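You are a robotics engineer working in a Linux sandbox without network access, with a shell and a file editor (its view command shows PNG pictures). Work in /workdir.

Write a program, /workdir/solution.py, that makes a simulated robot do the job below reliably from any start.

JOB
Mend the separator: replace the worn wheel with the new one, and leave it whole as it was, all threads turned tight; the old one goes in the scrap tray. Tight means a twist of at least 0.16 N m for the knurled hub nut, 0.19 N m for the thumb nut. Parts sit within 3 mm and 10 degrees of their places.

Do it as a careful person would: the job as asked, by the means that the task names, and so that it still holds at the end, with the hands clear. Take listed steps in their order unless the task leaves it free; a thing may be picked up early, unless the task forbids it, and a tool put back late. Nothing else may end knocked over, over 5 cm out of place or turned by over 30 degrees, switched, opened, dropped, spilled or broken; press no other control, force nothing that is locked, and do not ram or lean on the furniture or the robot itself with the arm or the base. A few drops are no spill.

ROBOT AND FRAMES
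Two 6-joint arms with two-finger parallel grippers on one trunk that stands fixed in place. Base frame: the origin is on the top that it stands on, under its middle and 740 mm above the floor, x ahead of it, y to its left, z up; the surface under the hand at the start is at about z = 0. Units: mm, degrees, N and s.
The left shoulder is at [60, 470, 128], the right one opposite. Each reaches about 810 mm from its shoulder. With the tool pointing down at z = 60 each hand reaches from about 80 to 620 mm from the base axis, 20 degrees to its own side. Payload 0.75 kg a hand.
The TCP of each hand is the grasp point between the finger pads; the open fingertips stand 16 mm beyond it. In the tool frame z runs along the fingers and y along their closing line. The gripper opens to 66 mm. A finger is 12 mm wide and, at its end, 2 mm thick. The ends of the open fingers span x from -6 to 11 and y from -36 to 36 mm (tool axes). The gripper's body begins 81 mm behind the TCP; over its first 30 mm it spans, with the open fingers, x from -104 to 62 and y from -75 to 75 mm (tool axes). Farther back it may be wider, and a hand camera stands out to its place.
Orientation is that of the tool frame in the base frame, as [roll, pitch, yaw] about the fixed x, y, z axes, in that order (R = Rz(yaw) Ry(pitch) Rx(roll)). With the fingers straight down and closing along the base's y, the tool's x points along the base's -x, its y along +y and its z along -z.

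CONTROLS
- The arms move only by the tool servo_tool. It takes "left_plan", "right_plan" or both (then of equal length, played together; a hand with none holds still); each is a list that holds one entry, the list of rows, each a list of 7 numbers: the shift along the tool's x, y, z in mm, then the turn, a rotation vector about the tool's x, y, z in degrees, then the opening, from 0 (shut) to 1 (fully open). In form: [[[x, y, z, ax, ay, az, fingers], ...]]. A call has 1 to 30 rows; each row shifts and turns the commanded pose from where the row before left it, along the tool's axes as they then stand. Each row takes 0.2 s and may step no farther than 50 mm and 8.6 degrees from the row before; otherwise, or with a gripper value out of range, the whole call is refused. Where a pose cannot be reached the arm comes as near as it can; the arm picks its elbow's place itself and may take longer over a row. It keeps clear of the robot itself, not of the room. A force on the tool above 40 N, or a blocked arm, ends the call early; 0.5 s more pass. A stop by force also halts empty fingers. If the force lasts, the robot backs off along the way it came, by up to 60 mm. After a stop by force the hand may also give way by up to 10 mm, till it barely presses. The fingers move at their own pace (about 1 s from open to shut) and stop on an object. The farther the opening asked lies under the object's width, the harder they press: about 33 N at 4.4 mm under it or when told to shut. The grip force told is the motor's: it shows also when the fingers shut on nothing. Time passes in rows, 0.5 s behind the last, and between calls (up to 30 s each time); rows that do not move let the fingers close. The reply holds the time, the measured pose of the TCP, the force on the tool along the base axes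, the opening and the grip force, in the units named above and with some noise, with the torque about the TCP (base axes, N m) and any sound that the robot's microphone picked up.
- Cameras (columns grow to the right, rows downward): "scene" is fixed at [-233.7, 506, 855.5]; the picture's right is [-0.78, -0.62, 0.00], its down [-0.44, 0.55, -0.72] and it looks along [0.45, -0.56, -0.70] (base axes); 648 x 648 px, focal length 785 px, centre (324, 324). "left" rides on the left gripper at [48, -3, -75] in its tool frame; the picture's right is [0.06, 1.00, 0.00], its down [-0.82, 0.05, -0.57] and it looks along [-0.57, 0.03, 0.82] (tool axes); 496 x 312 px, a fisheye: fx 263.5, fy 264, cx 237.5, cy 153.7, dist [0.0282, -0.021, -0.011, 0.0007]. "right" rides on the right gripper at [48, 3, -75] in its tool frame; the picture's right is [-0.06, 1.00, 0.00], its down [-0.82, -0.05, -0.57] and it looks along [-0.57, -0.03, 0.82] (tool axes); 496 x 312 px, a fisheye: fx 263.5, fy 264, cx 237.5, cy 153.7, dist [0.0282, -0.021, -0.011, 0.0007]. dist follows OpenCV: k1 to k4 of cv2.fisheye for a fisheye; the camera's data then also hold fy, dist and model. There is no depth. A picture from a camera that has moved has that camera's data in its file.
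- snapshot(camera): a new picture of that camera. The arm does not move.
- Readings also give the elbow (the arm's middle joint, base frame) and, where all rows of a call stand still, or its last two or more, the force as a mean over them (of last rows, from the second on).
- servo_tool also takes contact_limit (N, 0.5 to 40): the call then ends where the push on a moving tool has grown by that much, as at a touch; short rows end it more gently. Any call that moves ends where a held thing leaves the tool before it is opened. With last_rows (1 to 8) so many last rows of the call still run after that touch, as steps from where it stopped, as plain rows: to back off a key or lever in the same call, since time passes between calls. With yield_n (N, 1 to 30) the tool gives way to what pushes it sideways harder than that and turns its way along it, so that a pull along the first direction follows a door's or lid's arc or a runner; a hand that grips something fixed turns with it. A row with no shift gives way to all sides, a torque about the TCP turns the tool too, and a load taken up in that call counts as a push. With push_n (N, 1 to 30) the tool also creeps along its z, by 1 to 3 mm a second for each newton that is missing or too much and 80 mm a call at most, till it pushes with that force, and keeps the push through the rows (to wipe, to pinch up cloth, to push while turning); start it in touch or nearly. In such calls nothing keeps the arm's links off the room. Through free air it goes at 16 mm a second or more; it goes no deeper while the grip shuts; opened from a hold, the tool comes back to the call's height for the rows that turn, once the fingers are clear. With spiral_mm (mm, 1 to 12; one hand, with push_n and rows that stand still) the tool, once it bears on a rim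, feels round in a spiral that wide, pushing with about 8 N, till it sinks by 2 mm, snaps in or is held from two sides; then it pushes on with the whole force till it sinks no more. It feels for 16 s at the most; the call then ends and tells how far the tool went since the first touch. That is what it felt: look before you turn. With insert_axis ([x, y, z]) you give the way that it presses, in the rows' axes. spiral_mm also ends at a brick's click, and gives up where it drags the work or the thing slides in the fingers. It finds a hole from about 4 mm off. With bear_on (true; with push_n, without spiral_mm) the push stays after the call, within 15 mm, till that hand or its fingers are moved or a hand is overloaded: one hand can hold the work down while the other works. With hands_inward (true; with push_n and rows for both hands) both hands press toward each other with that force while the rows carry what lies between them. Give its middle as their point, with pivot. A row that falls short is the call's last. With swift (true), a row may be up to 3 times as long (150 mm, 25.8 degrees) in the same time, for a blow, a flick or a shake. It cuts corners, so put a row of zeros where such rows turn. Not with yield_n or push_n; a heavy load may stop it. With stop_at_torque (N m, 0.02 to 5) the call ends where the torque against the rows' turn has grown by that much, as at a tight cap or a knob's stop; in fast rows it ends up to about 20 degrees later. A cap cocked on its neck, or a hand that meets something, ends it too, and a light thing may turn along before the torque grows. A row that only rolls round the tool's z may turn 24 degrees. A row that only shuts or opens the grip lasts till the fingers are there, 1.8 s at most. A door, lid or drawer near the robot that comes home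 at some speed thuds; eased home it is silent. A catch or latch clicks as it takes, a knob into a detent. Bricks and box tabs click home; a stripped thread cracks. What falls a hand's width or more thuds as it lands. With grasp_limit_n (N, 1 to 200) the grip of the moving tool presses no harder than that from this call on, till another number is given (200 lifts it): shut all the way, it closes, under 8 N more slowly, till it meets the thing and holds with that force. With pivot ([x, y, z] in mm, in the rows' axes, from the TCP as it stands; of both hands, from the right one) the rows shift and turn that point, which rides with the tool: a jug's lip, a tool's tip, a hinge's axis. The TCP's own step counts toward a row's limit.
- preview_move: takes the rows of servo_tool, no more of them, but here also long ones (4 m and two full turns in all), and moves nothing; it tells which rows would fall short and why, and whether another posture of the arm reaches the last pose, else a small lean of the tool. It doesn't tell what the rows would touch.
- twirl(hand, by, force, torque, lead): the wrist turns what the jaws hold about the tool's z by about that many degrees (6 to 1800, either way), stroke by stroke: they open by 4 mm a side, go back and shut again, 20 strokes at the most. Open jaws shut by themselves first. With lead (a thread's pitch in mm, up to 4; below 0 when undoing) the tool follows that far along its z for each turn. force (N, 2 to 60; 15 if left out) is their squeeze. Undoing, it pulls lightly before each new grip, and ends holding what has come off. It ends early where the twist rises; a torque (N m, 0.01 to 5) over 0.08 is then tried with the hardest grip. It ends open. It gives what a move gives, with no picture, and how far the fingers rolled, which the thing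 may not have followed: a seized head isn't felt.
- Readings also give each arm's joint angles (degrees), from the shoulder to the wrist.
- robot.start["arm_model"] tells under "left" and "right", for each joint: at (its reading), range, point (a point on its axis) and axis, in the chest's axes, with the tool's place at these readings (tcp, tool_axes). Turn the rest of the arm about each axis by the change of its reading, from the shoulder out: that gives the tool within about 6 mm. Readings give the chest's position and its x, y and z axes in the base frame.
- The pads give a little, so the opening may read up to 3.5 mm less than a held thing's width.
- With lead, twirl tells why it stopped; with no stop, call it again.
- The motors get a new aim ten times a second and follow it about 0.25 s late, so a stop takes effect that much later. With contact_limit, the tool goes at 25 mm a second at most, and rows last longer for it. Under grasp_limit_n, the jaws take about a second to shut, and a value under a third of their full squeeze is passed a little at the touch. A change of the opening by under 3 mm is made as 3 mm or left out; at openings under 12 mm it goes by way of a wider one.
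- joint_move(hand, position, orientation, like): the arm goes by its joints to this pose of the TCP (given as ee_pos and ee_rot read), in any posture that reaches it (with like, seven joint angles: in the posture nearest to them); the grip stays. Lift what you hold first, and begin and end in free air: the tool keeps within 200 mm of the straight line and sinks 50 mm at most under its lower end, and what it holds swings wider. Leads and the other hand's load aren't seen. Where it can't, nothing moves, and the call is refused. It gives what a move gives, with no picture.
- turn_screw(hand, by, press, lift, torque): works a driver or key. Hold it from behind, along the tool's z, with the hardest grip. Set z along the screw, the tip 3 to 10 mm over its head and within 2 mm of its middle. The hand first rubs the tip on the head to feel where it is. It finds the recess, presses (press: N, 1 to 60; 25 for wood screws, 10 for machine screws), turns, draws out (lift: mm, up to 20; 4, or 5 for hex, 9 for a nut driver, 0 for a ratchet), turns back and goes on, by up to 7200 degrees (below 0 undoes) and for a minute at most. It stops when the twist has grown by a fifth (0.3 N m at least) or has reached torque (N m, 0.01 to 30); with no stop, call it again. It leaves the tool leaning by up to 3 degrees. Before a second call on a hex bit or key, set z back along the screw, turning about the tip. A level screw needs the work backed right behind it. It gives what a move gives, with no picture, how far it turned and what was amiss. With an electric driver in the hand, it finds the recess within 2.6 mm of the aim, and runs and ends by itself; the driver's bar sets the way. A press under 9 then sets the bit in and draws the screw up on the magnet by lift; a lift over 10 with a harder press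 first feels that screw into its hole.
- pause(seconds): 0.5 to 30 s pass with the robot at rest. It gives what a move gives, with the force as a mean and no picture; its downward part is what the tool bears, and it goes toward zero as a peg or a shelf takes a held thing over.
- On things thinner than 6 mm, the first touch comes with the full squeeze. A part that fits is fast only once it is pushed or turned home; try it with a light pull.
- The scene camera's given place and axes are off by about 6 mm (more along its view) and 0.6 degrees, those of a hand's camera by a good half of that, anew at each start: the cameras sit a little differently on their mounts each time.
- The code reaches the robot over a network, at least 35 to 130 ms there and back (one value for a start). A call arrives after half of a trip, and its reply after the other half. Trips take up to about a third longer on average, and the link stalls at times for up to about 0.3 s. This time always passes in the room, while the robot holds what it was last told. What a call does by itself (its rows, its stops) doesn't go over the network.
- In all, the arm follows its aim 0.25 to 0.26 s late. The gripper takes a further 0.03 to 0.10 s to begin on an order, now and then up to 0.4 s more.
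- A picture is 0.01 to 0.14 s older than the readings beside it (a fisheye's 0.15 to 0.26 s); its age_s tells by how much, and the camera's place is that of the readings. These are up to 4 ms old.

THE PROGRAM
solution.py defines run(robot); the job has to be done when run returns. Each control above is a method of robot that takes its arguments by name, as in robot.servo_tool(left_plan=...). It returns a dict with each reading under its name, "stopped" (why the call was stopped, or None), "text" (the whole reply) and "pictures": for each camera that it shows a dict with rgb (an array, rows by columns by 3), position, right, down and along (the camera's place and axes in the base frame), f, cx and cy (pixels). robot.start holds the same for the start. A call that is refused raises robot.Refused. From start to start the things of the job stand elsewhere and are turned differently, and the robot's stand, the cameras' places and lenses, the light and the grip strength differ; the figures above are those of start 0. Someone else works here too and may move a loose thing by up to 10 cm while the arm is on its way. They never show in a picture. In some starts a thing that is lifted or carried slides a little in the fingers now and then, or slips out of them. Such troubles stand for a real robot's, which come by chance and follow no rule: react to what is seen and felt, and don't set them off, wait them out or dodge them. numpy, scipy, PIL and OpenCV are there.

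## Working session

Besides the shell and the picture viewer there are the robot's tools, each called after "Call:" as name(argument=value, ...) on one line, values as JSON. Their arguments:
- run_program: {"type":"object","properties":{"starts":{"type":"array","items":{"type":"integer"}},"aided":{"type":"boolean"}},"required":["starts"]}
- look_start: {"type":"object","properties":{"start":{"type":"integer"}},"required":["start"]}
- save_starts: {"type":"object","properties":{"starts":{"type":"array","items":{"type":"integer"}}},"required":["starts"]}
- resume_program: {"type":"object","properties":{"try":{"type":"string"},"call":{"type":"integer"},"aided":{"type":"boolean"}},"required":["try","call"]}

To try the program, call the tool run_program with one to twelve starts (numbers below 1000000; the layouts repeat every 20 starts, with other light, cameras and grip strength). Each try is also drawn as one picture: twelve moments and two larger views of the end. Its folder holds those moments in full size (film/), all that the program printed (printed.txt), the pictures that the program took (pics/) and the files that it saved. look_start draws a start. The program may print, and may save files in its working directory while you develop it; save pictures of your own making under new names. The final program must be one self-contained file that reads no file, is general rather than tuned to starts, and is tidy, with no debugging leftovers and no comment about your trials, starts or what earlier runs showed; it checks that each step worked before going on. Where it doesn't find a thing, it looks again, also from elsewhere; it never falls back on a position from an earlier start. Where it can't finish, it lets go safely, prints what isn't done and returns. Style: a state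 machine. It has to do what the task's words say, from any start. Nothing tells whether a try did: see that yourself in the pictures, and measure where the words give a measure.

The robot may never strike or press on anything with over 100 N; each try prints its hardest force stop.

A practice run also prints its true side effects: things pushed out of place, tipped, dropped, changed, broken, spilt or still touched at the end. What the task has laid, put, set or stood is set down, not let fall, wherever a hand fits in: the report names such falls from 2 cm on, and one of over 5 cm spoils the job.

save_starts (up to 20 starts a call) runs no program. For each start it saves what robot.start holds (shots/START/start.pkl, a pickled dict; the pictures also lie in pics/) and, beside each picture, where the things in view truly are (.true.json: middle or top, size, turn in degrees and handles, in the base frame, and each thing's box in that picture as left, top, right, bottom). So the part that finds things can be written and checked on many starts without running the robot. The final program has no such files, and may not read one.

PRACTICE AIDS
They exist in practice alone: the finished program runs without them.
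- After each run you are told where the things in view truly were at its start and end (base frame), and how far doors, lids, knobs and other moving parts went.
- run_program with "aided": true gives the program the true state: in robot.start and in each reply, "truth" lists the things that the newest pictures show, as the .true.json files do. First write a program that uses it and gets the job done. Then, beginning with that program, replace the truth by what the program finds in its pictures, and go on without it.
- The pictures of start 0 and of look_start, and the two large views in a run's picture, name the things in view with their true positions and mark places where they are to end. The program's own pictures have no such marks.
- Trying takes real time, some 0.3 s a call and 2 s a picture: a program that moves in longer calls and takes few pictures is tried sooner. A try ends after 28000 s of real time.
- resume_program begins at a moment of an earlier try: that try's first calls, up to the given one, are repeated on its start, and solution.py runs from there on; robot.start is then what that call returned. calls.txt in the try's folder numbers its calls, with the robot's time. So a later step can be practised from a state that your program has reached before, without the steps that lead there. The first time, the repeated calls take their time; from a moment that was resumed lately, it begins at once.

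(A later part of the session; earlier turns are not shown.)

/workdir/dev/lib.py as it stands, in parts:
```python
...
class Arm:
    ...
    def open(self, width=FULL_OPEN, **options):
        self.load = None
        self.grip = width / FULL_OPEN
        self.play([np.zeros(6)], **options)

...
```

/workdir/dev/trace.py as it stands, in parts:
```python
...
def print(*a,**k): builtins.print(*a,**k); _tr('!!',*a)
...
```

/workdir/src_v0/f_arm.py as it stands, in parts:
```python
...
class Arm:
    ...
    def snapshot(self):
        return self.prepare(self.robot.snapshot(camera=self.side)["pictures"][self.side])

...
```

Call:
run_program(starts=[112,113,114,115,116,117,118,119,120,121,122,123])

```text
start 112: the program ran to its end; ended at 1164 s after 550 calls; force stops 0; side effects: none; picture: runs/021_start112/film.png
truly, at the start (base frame, mm): new wheel middle [286.0, -115.0, 11.0], turned 164.0 degrees; wheel guard middle [330.0, 60.0, 125.0], turned -90.0 degrees; thumb nut middle [330.0, 112.0, 125.0], turned -90.0 degrees; thumb nut middle [330.0, 8.0, 125.0], turned -90.0 degrees; worn wheel middle [330.0, 60.0, 61.0], turned -90.0 degrees; scrap tray top [340.0, 320.0, 3.0], turned -90.0 degrees; scrap tray middle [340.0, 320.0, 15.0], turned -90.0 degrees; leaflet middle [596.0, 127.0, 133.0], turned -95.0 degrees
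truly, at the end (base frame, mm): new wheel middle [330.0, 60.0, 61.0], turned -92.0 degrees; spacer collar middle [330.0, 60.0, 78.0], turned -87.0 degrees; wheel guard middle [329.0, 60.0, 124.0], turned -90.0 degrees; thumb nut middle [330.0, 112.0, 125.0], turned 152.0 degrees; thumb nut middle [330.0, 8.0, 125.0], turned 152.0 degrees; worn wheel middle [335.0, 319.0, 15.0], turned -23.0 degrees; scrap tray top [340.0, 320.0, 3.0], turned -90.0 degrees; scrap tray middle [340.0, 320.0, 15.0], turned -90.0 degrees; clamp ring middle [285.0, 710.0, 7.0], turned -90.0 degrees; grip housing middle [390.0, 730.0, 53.0], turned -90.0 degrees
the hub nut is tight at 0.28 N m
the right thumb nut is tight at 0.36 N m
the left thumb nut is tight at 0.31 N m
The separator is mended.

start 113: the program ran to its end; ended at 1130 s after 556 calls; force stops 0; side effects: none; picture: runs/021_start113/film.png
truly, at the start (base frame, mm): new wheel middle [377.0, -129.0, 11.0], turned 119.0 degrees; spacer collar middle [280.0, 60.0, 78.0], turned -90.0 degrees; wheel guard middle [280.0, 60.0, 125.0], turned -90.0 degrees; thumb nut middle [280.0, 112.0, 125.0], turned -90.0 degrees; thumb nut middle [280.0, 8.0, 125.0], turned -90.0 degrees; worn wheel middle [280.0, 60.0, 61.0], turned -90.0 degrees; scrap tray top [290.0, 320.0, 3.0], turned -90.0 degrees; scrap tray middle [290.0, 320.0, 15.0], turned -90.0 degrees
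truly, at the end (base frame, mm): new wheel middle [280.0, 60.0, 61.0], turned -89.0 degrees; spacer collar middle [280.0, 60.0, 78.0], turned -88.0 degrees; wheel guard middle [280.0, 60.0, 124.0], turned -90.0 degrees; knurled hub nut middle [280.0, 60.0, 91.0], turned -173.0 degrees; thumb nut middle [280.0, 112.0, 125.0], turned 136.0 degrees; thumb nut middle [280.0, 8.0, 125.0], turned 122.0 degrees; worn wheel middle [286.0, 317.0, 15.0], turned -29.0 degrees; scrap tray top [290.0, 320.0, 3.0], turned -90.0 degrees; scrap tray middle [290.0, 320.0, 15.0], turned -90.0 degrees; grip housing middle [340.0, 730.0, 53.0], turned -90.0 degrees; clamp ring middle [235.0, 710.0, 7.0], turned -90.0 degrees
the hub nut is tight at 0.28 N m
the right thumb nut is tight at 0.29 N m
the left thumb nut is tight at 0.32 N m
The separator is mended.

start 114: the program ran to its end; ended at 1198 s after 583 calls; force stops 0; side effects: none; picture: runs/021_start114/film.png
truly, at the start (base frame, mm): new wheel middle [283.0, -118.0, 11.0], turned -139.0 degrees; spacer collar middle [330.0, 60.0, 78.0], turned -90.0 degrees; wheel guard middle [330.0, 60.0, 125.0], turned -90.0 degrees; knurled hub nut middle [330.0, 60.0, 91.0], turned -90.0 degrees; thumb nut middle [330.0, 112.0, 125.0], turned -90.0 degrees; thumb nut middle [330.0, 8.0, 125.0], turned -90.0 degrees; worn wheel middle [330.0, 60.0, 61.0], turned -90.0 degrees; scrap tray top [340.0, 320.0, 3.0], turned -90.0 degrees; scrap tray middle [340.0, 320.0, 15.0], turned -90.0 degrees; leaflet middle [571.0, 15.0, 133.0], turned -77.0 degrees
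truly, at the end (base frame, mm): new wheel middle [330.0, 60.0, 61.0], turned -92.0 degrees; spacer collar middle [330.0, 60.0, 78.0], turned -80.0 degrees; wheel guard middle [330.0, 59.0, 124.0], turned -90.0 degrees; knurled hub nut middle [330.0, 60.0, 91.0], turned -173.0 degrees; thumb nut middle [330.0, 112.0, 125.0], turned 145.0 degrees; thumb nut middle [330.0, 8.0, 125.0], turned 132.0 degrees; worn wheel middle [338.0, 317.0, 15.0], turned -23.0 degrees; scrap tray top [340.0, 320.0, 3.0], turned -90.0 degrees; scrap tray middle [340.0, 320.0, 15.0], turned -90.0 degrees; grip housing middle [390.0, 730.0, 53.0], turned -90.0 degrees; clamp ring middle [285.0, 710.0, 7.0], turned -90.0 degrees
the hub nut is tight at 0.29 N m
the right thumb nut is tight at 0.33 N m
the left thumb nut is tight at 0.31 N m
The separator is mended.

start 115: the program ran to its end; ended at 1216 s after 550 calls; force stops 0; side effects: none; picture: runs/021_start115/film.png
truly, at the start (base frame, mm): new wheel middle [243.0, 193.0, 11.0], turned -20.0 degrees; wheel guard middle [230.0, 60.0, 125.0], turned -90.0 degrees; thumb nut middle [230.0, 112.0, 125.0], turned -90.0 degrees; thumb nut middle [230.0, 8.0, 125.0], turned -90.0 degrees; worn wheel middle [230.0, 60.0, 61.0], turned -90.0 degrees; scrap tray top [240.0, 320.0, 3.0], turned -90.0 degrees; scrap tray middle [240.0, 320.0, 15.0], turned -90.0 degrees
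truly, at the end (base frame, mm): new wheel middle [230.0, 60.0, 61.0], turned -89.0 degrees; wheel guard middle [229.0, 60.0, 124.0], turned -90.0 degrees; thumb nut middle [230.0, 112.0, 125.0], turned 166.0 degrees; thumb nut middle [230.0, 8.0, 125.0], turned 25.0 degrees; worn wheel middle [240.0, 318.0, 15.0], turned -30.0 degrees; scrap tray top [240.0, 320.0, 3.0], turned -90.0 degrees; scrap tray middle [240.0, 320.0, 15.0], turned -90.0 degrees; grip housing middle [290.0, 730.0, 53.0], turned -90.0 degrees; clamp ring middle [185.0, 710.0, 7.0], turned -90.0 degrees; leaflet middle [507.0, 68.0, 133.0], turned -88.0 degrees
the hub nut is tight at 0.30 N m
the right thumb nut is tight at 0.31 N m
put_on: the left thumb nut has slipped out of the fingers
the left thumb nut is tight at 0.34 N m
The separator is mended.

start 116: the program ran to its end; ended at 1077 s after 516 calls; force stops 0; side effects: none; picture: runs/021_start116/film.png
truly, at the start (base frame, mm): new wheel middle [156.0, -88.0, 11.0], turned 31.0 degrees; spacer collar middle [230.0, 60.0, 78.0], turned -90.0 degrees; wheel guard middle [230.0, 60.0, 125.0], turned -90.0 degrees; knurled hub nut middle [230.0, 60.0, 91.0], turned -90.0 degrees; thumb nut middle [230.0, 112.0, 125.0], turned -90.0 degrees; thumb nut middle [230.0, 8.0, 125.0], turned -90.0 degrees; worn wheel middle [230.0, 60.0, 61.0], turned -90.0 degrees; scrap tray top [240.0, 320.0, 3.0], turned -90.0 degrees; scrap tray middle [240.0, 320.0, 15.0], turned -90.0 degrees; leaflet middle [493.0, 149.0, 133.0], turned -82.0 degrees
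truly, at the end (base frame, mm): new wheel middle [230.0, 60.0, 61.0], turned -91.0 degrees; spacer collar middle [230.0, 60.0, 78.0], turned -89.0 degrees; wheel guard middle [229.0, 60.0, 124.0], turned -90.0 degrees; knurled hub nut middle [230.0, 60.0, 91.0], turned 155.0 degrees; thumb nut middle [230.0, 112.0, 125.0], turned 123.0 degrees; thumb nut middle [230.0, 8.0, 125.0], turned 113.0 degrees; worn wheel middle [240.0, 319.0, 15.0], turned -29.0 degrees; scrap tray top [240.0, 320.0, 3.0], turned -90.0 degrees; scrap tray middle [240.0, 320.0, 15.0], turned -90.0 degrees; grip housing middle [290.0, 730.0, 53.0], turned -90.0 degrees; clamp ring middle [185.0, 710.0, 7.0], turned -90.0 degrees; leaflet middle [493.0, 149.0, 133.0], turned -82.0 degrees
the hub nut is tight at 0.29 N m
the right thumb nut is tight at 0.30 N m
the left thumb nut is tight at 0.32 N m
The separator is mended.

start 117: the program ran to its end; ended at 1430 s after 631 calls; force stops 0; side effects: none; picture: runs/021_start117/film.png
truly, at the start (base frame, mm): new wheel middle [337.0, -144.0, 11.0], turned -71.0 degrees; wheel guard middle [330.0, 60.0, 125.0], turned -90.0 degrees; thumb nut middle [330.0, 112.0, 125.0], turned -90.0 degrees; thumb nut middle [330.0, 8.0, 125.0], turned -90.0 degrees; worn wheel middle [330.0, 60.0, 61.0], turned -90.0 degrees; scrap tray top [340.0, 320.0, 3.0], turned -90.0 degrees; scrap tray middle [340.0, 320.0, 15.0], turned -90.0 degrees; leaflet middle [577.0, 135.0, 133.0], turned -83.0 degrees
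truly, at the end (base frame, mm): new wheel middle [330.0, 60.0, 61.0], turned -91.0 degrees; spacer collar middle [330.0, 60.0, 78.0], turned -85.0 degrees; wheel guard middle [329.0, 61.0, 124.0], turned -90.0 degrees; thumb nut middle [330.0, 112.0, 125.0], turned 152.0 degrees; thumb nut middle [330.0, 8.0, 125.0], turned 88.0 degrees; worn wheel middle [337.0, 319.0, 15.0], turned -28.0 degrees; scrap tray top [340.0, 320.0, 3.0], turned -90.0 degrees; scrap tray middle [340.0, 320.0, 15.0], turned -90.0 degrees; clamp ring middle [285.0, 710.0, 7.0], turned -90.0 degrees; grip housing middle [390.0, 730.0, 53.0], turned -90.0 degrees; leaflet middle [577.0, 135.0, 133.0], turned -83.0 degrees
screw_down: stopped in row 28 (left hand): the held thing left the tool; the commanded pose is now the measured one
the hub nut is tight at 0.32 N m
the right thumb nut is tight at 0.31 N m
the left thumb nut is tight at 0.30 N m
The separator is mended.

start 118: the program ran to its end; ended at 1114 s after 549 calls; force stops 0; side effects: none; picture: runs/021_start118/film.png
truly, at the start (base frame, mm): new wheel middle [174.0, 68.0, 11.0], turned 54.0 degrees; wheel guard middle [330.0, 60.0, 125.0], turned -90.0 degrees; thumb nut middle [330.0, 112.0, 125.0], turned -90.0 degrees; thumb nut middle [330.0, 8.0, 125.0], turned -90.0 degrees; worn wheel middle [330.0, 60.0, 61.0], turned -90.0 degrees; scrap tray top [340.0, 320.0, 3.0], turned -90.0 degrees; scrap tray middle [340.0, 320.0, 15.0], turned -90.0 degrees
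truly, at the end (base frame, mm): new wheel middle [330.0, 60.0, 61.0], turned -92.0 degrees; spacer collar middle [330.0, 60.0, 78.0], turned -85.0 degrees; wheel guard middle [330.0, 61.0, 124.0], turned -90.0 degrees; thumb nut middle [330.0, 112.0, 125.0], turned 151.0 degrees; thumb nut middle [330.0, 8.0, 125.0], turned 165.0 degrees; worn wheel middle [339.0, 317.0, 15.0], turned -25.0 degrees; scrap tray top [340.0, 320.0, 3.0], turned -90.0 degrees; scrap tray middle [340.0, 320.0, 15.0], turned -90.0 degrees; clamp ring middle [285.0, 710.0, 7.0], turned -90.0 degrees; grip housing middle [390.0, 730.0, 53.0], turned -90.0 degrees
the hub nut is tight at 0.30 N m
the right thumb nut is tight at 0.32 N m
the left thumb nut is tight at 0.30 N m
The separator is mended.

start 119: the program ran to its end; ended at 1231 s after 568 calls; force stops 0; side effects: none; picture: runs/021_start119/film.png
truly, at the start (base frame, mm): new wheel middle [366.0, -135.0, 11.0], turned 4.0 degrees; spacer collar middle [330.0, 60.0, 78.0], turned -90.0 degrees; wheel guard middle [330.0, 60.0, 125.0], turned -90.0 degrees; knurled hub nut middle [330.0, 60.0, 91.0], turned -90.0 degrees; thumb nut middle [330.0, 112.0, 125.0], turned -90.0 degrees; thumb nut middle [330.0, 8.0, 125.0], turned -90.0 degrees; worn wheel middle [330.0, 60.0, 61.0], turned -90.0 degrees; scrap tray top [340.0, 320.0, 3.0], turned -90.0 degrees; scrap tray middle [340.0, 320.0, 15.0], turned -90.0 degrees; leaflet middle [576.0, 172.0, 133.0], turned -78.0 degrees
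truly, at the end (base frame, mm): new wheel middle [330.0, 60.0, 61.0], turned -89.0 degrees; spacer collar middle [330.0, 60.0, 78.0], turned -87.0 degrees; wheel guard middle [331.0, 59.0, 124.0], turned -90.0 degrees; knurled hub nut middle [330.0, 60.0, 91.0], turned 177.0 degrees; thumb nut middle [330.0, 112.0, 125.0], turned 128.0 degrees; thumb nut middle [330.0, 8.0, 125.0], turned 121.0 degrees; worn wheel middle [335.0, 318.0, 15.0], turned -25.0 degrees; scrap tray top [340.0, 320.0, 3.0], turned -90.0 degrees; scrap tray middle [340.0, 320.0, 15.0], turned -90.0 degrees; grip housing middle [390.0, 730.0, 53.0], turned -90.0 degrees; clamp ring middle [285.0, 710.0, 7.0], turned -90.0 degrees; leaflet middle [576.0, 172.0, 133.0], turned -78.0 degrees
the hub nut is tight at 0.28 N m
the right thumb nut is tight at 0.31 N m
the left thumb nut is tight at 0.31 N m
The separator is mended.

start 120: the program ran to its end; ended at 1293 s after 579 calls; force stops 0; side effects: none; picture: runs/021_start120/film.png
truly, at the start (base frame, mm): new wheel middle [160.0, -38.0, 11.0], turned -178.0 degrees; spacer collar middle [280.0, 60.0, 78.0], turned -90.0 degrees; wheel guard middle [280.0, 60.0, 125.0], turned -90.0 degrees; knurled hub nut middle [280.0, 60.0, 91.0], turned -90.0 degrees; thumb nut middle [280.0, 112.0, 125.0], turned -90.0 degrees; thumb nut middle [280.0, 8.0, 125.0], turned -90.0 degrees; worn wheel middle [280.0, 60.0, 61.0], turned -90.0 degrees; scrap tray top [290.0, 320.0, 3.0], turned -90.0 degrees; scrap tray middle [290.0, 320.0, 15.0], turned -90.0 degrees; leaflet middle [493.0, 24.0, 133.0], turned -87.0 degrees
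truly, at the end (base frame, mm): new wheel middle [280.0, 60.0, 61.0], turned -92.0 degrees; spacer collar middle [280.0, 60.0, 78.0], turned -75.0 degrees; wheel guard middle [280.0, 61.0, 124.0], turned -90.0 degrees; knurled hub nut middle [280.0, 60.0, 91.0], turned 67.0 degrees; thumb nut middle [280.0, 112.0, 125.0], turned 0.0 degrees; thumb nut middle [280.0, 8.0, 125.0], turned 125.0 degrees; worn wheel middle [289.0, 319.0, 15.0], turned -28.0 degrees; scrap tray top [290.0, 320.0, 3.0], turned -90.0 degrees; scrap tray middle [290.0, 320.0, 15.0], turned -90.0 degrees; grip housing middle [340.0, 730.0, 53.0], turned -90.0 degrees; clamp ring middle [235.0, 710.0, 7.0], turned -90.0 degrees
the hub nut is tight at 0.29 N m
the right thumb nut is tight at 0.30 N m
put_on: the left thumb nut has slipped out of the fingers
fetch: the fingers missed the left thumb nut
park: the left thumb nut has slipped out of the fingers
the left thumb nut is tight at 0.32 N m
The separator is mended.

start 121: the program ran to its end; ended at 1248 s after 566 calls; force stops 0; side effects: none; picture: runs/021_start121/film.png
truly, at the start (base frame, mm): new wheel middle [105.0, 2.0, 11.0], turned 92.0 degrees; spacer collar middle [330.0, 60.0, 78.0], turned -90.0 degrees; wheel guard middle [330.0, 60.0, 125.0], turned -90.0 degrees; thumb nut middle [330.0, 112.0, 125.0], turned -90.0 degrees; thumb nut middle [330.0, 8.0, 125.0], turned -90.0 degrees; worn wheel middle [330.0, 60.0, 61.0], turned -90.0 degrees; scrap tray top [340.0, 320.0, 3.0], turned -90.0 degrees; scrap tray middle [340.0, 320.0, 15.0], turned -90.0 degrees
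truly, at the end (base frame, mm): new wheel middle [330.0, 60.0, 61.0], turned -92.0 degrees; spacer collar middle [330.0, 60.0, 78.0], turned -87.0 degrees; wheel guard middle [329.0, 60.0, 124.0], turned -90.0 degrees; thumb nut middle [330.0, 112.0, 125.0], turned 119.0 degrees; thumb nut middle [330.0, 8.0, 125.0], turned 137.0 degrees; worn wheel middle [339.0, 317.0, 15.0], turned -24.0 degrees; scrap tray top [340.0, 320.0, 3.0], turned -90.0 degrees; scrap tray middle [340.0, 320.0, 15.0], turned -90.0 degrees; grip housing middle [390.0, 730.0, 53.0], turned -90.0 degrees; clamp ring middle [285.0, 710.0, 7.0], turned -90.0 degrees
the hub nut is tight at 0.28 N m
the right thumb nut is tight at 0.29 N m
the left thumb nut is tight at 0.30 N m
The separator is mended.

start 122: the program ran to its end; ended at 1122 s after 567 calls; force stops 0; side effects: none; picture: runs/021_start122/film.png
truly, at the start (base frame, mm): new wheel middle [147.0, 7.0, 11.0], turned -55.0 degrees; wheel guard middle [330.0, 60.0, 125.0], turned -90.0 degrees; thumb nut middle [330.0, 112.0, 125.0], turned -90.0 degrees; thumb nut middle [330.0, 8.0, 125.0], turned -90.0 degrees; worn wheel middle [330.0, 60.0, 61.0], turned -90.0 degrees; scrap tray top [340.0, 320.0, 3.0], turned -90.0 degrees; scrap tray middle [340.0, 320.0, 15.0], turned -90.0 degrees; leaflet middle [545.0, -63.0, 133.0], turned -103.0 degrees; grip housing middle [390.0, 730.0, 53.0], turned -90.0 degrees; clamp ring middle [285.0, 710.0, 7.0], turned -90.0 degrees
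truly, at the end (base frame, mm): new wheel middle [330.0, 60.0, 61.0], turned -88.0 degrees; wheel guard middle [331.0, 60.0, 124.0], turned -90.0 degrees; thumb nut middle [330.0, 112.0, 125.0], turned 150.0 degrees; thumb nut middle [330.0, 8.0, 125.0], turned 134.0 degrees; worn wheel middle [337.0, 317.0, 15.0], turned -23.0 degrees; scrap tray top [340.0, 320.0, 3.0], turned -90.0 degrees; scrap tray middle [340.0, 320.0, 15.0], turned -90.0 degrees; grip housing middle [390.0, 730.0, 53.0], turned -90.0 degrees; clamp ring middle [285.0, 710.0, 7.0], turned -90.0 degrees
the spacer collar sits badly in the fingers
the hub nut is tight at 0.28 N m
the right thumb nut is tight at 0.30 N m
the left thumb nut is tight at 0.29 N m
The separator is mended.

start 123: the program ran to its end; ended at 1109 s after 524 calls; force stops 0; side effects: none; picture: runs/021_start123/film.png
truly, at the start (base frame, mm): new wheel middle [163.0, 59.0, 11.0], turned 120.0 degrees; spacer collar middle [330.0, 60.0, 78.0], turned -90.0 degrees; wheel guard middle [330.0, 60.0, 125.0], turned -90.0 degrees; thumb nut middle [330.0, 112.0, 125.0], turned -90.0 degrees; thumb nut middle [330.0, 8.0, 125.0], turned -90.0 degrees; worn wheel middle [330.0, 60.0, 61.0], turned -90.0 degrees; scrap tray top [340.0, 320.0, 3.0], turned -90.0 degrees; scrap tray middle [340.0, 320.0, 15.0], turned -90.0 degrees; leaflet middle [620.0, 167.0, 133.0], turned -88.0 degrees
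truly, at the end (base frame, mm): new wheel middle [330.0, 60.0, 61.0], turned -88.0 degrees; spacer collar middle [330.0, 60.0, 78.0], turned -85.0 degrees; wheel guard middle [330.0, 61.0, 124.0], turned -90.0 degrees; thumb nut middle [330.0, 112.0, 125.0], turned 162.0 degrees; thumb nut middle [330.0, 8.0, 125.0], turned 105.0 degrees; worn wheel middle [336.0, 317.0, 15.0], turned -24.0 degrees; scrap tray top [340.0, 320.0, 3.0], turned -90.0 degrees; scrap tray middle [340.0, 320.0, 15.0], turned -90.0 degrees; grip housing middle [390.0, 730.0, 53.0], turned -90.0 degrees; clamp ring middle [285.0, 710.0, 7.0], turned -90.0 degrees
the hub nut is tight at 0.29 N m
the right thumb nut is tight at 0.33 N m
the left thumb nut is tight at 0.34 N m
The separator is mended.
```

```bash
cd /workdir; dev/py - <<'EOF'
import cv2,numpy as np,glob,os
tiles=[]
for s in range(112,124):
    d=f'runs/021_start{s}'
    calls=[l.split() for l in open(d+'/calls.txt')]
    snaps=[int(c[0]) for c in calls if c[-1]=='snapshot']
    gaps=[(k+1,b-a) for k,(a,b) in enumerate(zip(snaps,snaps[1:])) if b-a>33]
    files=sorted(glob.glob(d+'/pics/*.png'))[3:]
    print(s,len(snaps),gaps)
    k=gaps[-3][0]
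    im=cv2.imread(files[k])[20:240,110:380].copy(); cv2.putText(im,str(s),(5,18),0,.6,(0,0,255),2); tiles.append(im)
    if s==117:
        print([(i,n,calls[n-1][1]) for i,n in enumerate(snaps)][30:])
        F=files;K=k;S=snaps
cv2.imwrite('/tmp/hub021.png',np.vstack([np.hstack(tiles[i:i+4]) for i in (0,4,8)]))
t=[]
for i in range(38,38+24):
    im=cv2.imread(F[i]); im=cv2.resize(im,(310,195),interpolation=cv2.INTER_AREA); cv2.putText(im,f'{i} c{S[i]}',(5,18),0,.55,(0,0,255),2); t.append(im)
cv2.imwrite('/tmp/e117.png',np.vstack([np.hstack(t[i:i+4]) for i in range(0,24,4)]))
EOF
```

```text
112 54 [(20, 54), (22, 50), (26, 50), (42, 55), (48, 62), (51, 65)]
113 52 [(19, 52), (21, 46), (25, 54), (40, 57), (46, 66), (49, 68)]
114 54 [(20, 52), (22, 60), (26, 53), (42, 57), (48, 74), (51, 65)]
115 60 [(18, 42), (20, 53), (24, 47), (39, 59), (45, 63), (56, 62)]
116 46 [(12, 46), (14, 49), (18, 57), (33, 58), (39, 60), (42, 63)]
117 67 [(19, 53), (21, 59), (25, 57), (41, 67), (61, 77), (64, 65)]
[(30, 266, '566.3'), (31, 270, '573.1'), (32, 273, '583.6'), (33, 282, '606.9'), (34, 292, '637.5'), (35, 295, '646.1'), (36, 306, '661.0'), (37, 313, '671.6'), (38, 322, '699.0'), (39, 324, '707.5'), (40, 332, '720.4'), (41, 399, '876.5'), (42, 401, '883.6'), (43, 409, '896.3'), (44, 419, '909.1'), (45, 421, '916.3'), (46, 423, '922.5'), (47, 425, '933.8'), (48, 427, '938.0'), (49, 429, '944.9'), (50, 431, '964.5'), (51, 433, '969.0'), (52, 435, '976.1'), (53, 438, '1002.1'), (54, 440, '1020.7'), (55, 442, '1027.0'), (56, 445, '1044.9'), (57, 455, '1059.9'), (58, 459, '1065.8'), (59, 461, '1067.9'), (60, 471, '1086.8'), (61, 548, '1242.5'), (62, 550, '1249.4'), (63, 560, '1274.8'), (64, 625, '1417.2'), (65, 627, '1420.7'), (66, 629, '1424.7')]
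118 45 [(11, 52), (13, 48), (17, 49), (32, 62), (38, 78), (41, 65)]
119 54 [(19, 45), (21, 58), (25, 54), (41, 50), (47, 72), (50, 64)]
120 63 [(12, 51), (14, 49), (18, 46), (33, 56), (39, 61), (60, 60)]
121 55 [(13, 47), (15, 62), (19, 52), (34, 63), (49, 62), (52, 62)]
122 51 [(12, 49), (14, 50), (18, 54), (39, 62), (45, 67), (48, 69)]
123 44 [(11, 48), (13, 52), (17, 50), (32, 57), (38, 64), (41, 69)]
```

View /tmp/hub021.png

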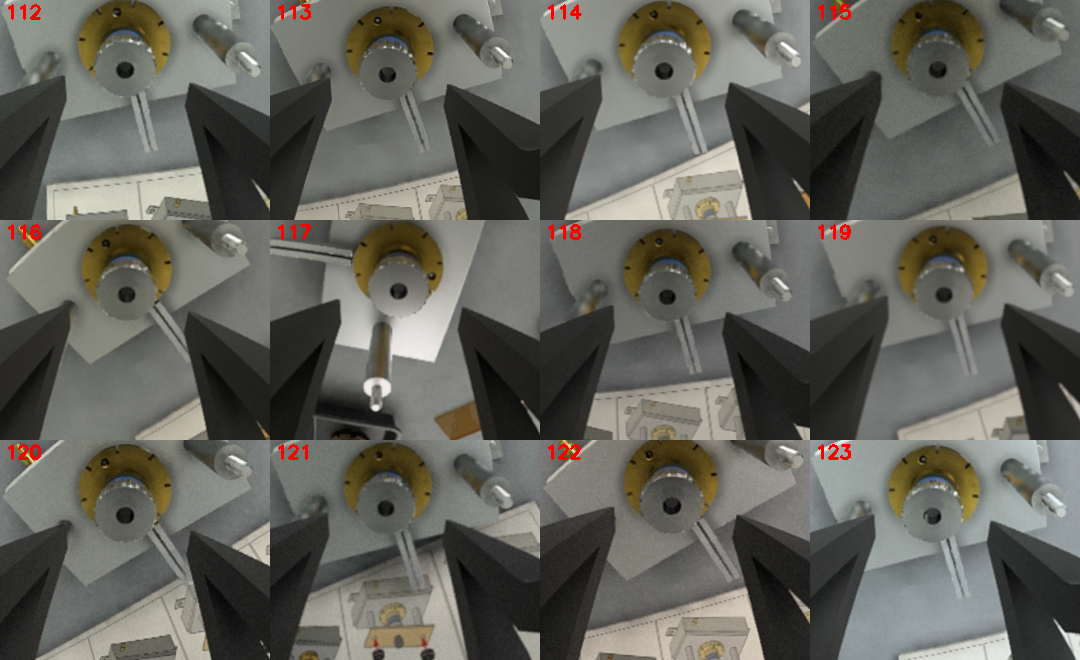

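View /tmp/e117.png

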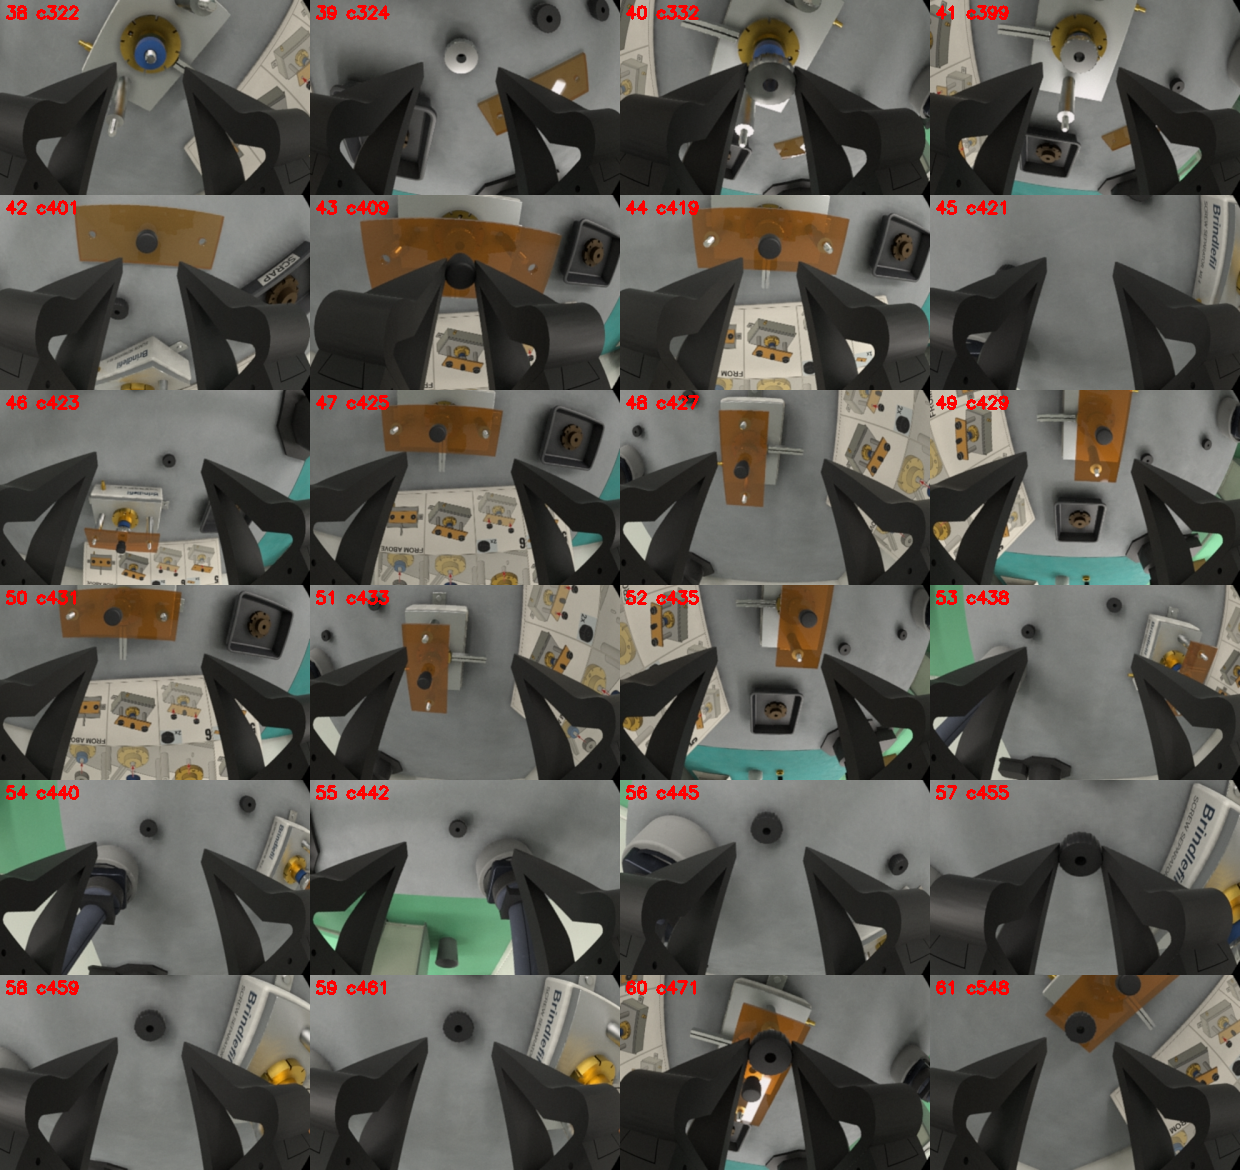

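```bash
cd /workdir && md5sum solution.py solution_v6.py && cat > solution.py <<'EOF'
def run(robot):
    reply = robot.snapshot(camera="left")
    for thing in reply.get("truth", []):
        if thing["name"] in ("knurled hub nut", "spacer collar", "new wheel"):
            print(thing)
EOF
```

```text
80bd56919e9bfc767795fba08bb16fdd  solution.py
80bd56919e9bfc767795fba08bb16fdd  solution_v6.py
```

Call:
resume_program(try="021_start117", call=399, aided=true)

```text
start 117: the program ran to its end; ended at 877 s after 1 calls; force stops 0; side effects: none; picture: runs/022_start117/film.png
truly, at the start (base frame, mm): new wheel middle [337.0, -144.0, 11.0], turned -71.0 degrees; wheel guard middle [330.0, 60.0, 125.0], turned -90.0 degrees; thumb nut middle [330.0, 112.0, 125.0], turned -90.0 degrees; thumb nut middle [330.0, 8.0, 125.0], turned -90.0 degrees; worn wheel middle [330.0, 60.0, 61.0], turned -90.0 degrees; scrap tray top [340.0, 320.0, 3.0], turned -90.0 degrees; scrap tray middle [340.0, 320.0, 15.0], turned -90.0 degrees; leaflet middle [577.0, 135.0, 133.0], turned -83.0 degrees
truly, at the end (base frame, mm): new wheel middle [330.0, 60.0, 61.0], turned -91.0 degrees; spacer collar middle [330.0, 60.0, 78.0], turned -85.0 degrees; wheel guard middle [171.0, 222.0, 13.0], turned -135.0 degrees; knurled hub nut middle [330.0, 60.0, 91.0], turned -171.0 degrees; thumb nut middle [210.0, 141.0, 8.0], turned -137.0 degrees; thumb nut middle [152.0, 100.0, 8.0], turned -47.0 degrees; worn wheel middle [337.0, 319.0, 15.0], turned -28.0 degrees; scrap tray top [340.0, 320.0, 3.0], turned -90.0 degrees; leaflet middle [577.0, 135.0, 133.0], turned -83.0 degrees; scrap tray middle [340.0, 320.0, 15.0], turned -90.0 degrees
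{'name': 'new wheel', 'centre': [330.0, 60.0, 61.0], 'size': [56.0, 56.0, 22.0], 'yaw': -91.0, 'tilt': 0, 'foot_top_z': [50.0, 72.0]}
{'name': 'spacer collar', 'centre': [330.0, 60.0, 78.0], 'size': [25.0, 25.0, 11.0], 'yaw': -85.0, 'tilt': 0, 'foot_top_z': [72.0, 83.0]}
{'name': 'knurled hub nut', 'centre': [330.0, 60.0, 91.0], 'size': [30.0, 30.0, 16.0], 'yaw': -171.0, 'tilt': 0, 'foot_top_z': [83.0, 99.0]}
```

```bash
cd /workdir && cp solution_v6.py solution.py && md5sum solution.py runs/021_start117/solution.py
```

```text
80bd56919e9bfc767795fba08bb16fdd  solution.py
80bd56919e9bfc767795fba08bb16fdd  runs/021_start117/solution.py
```

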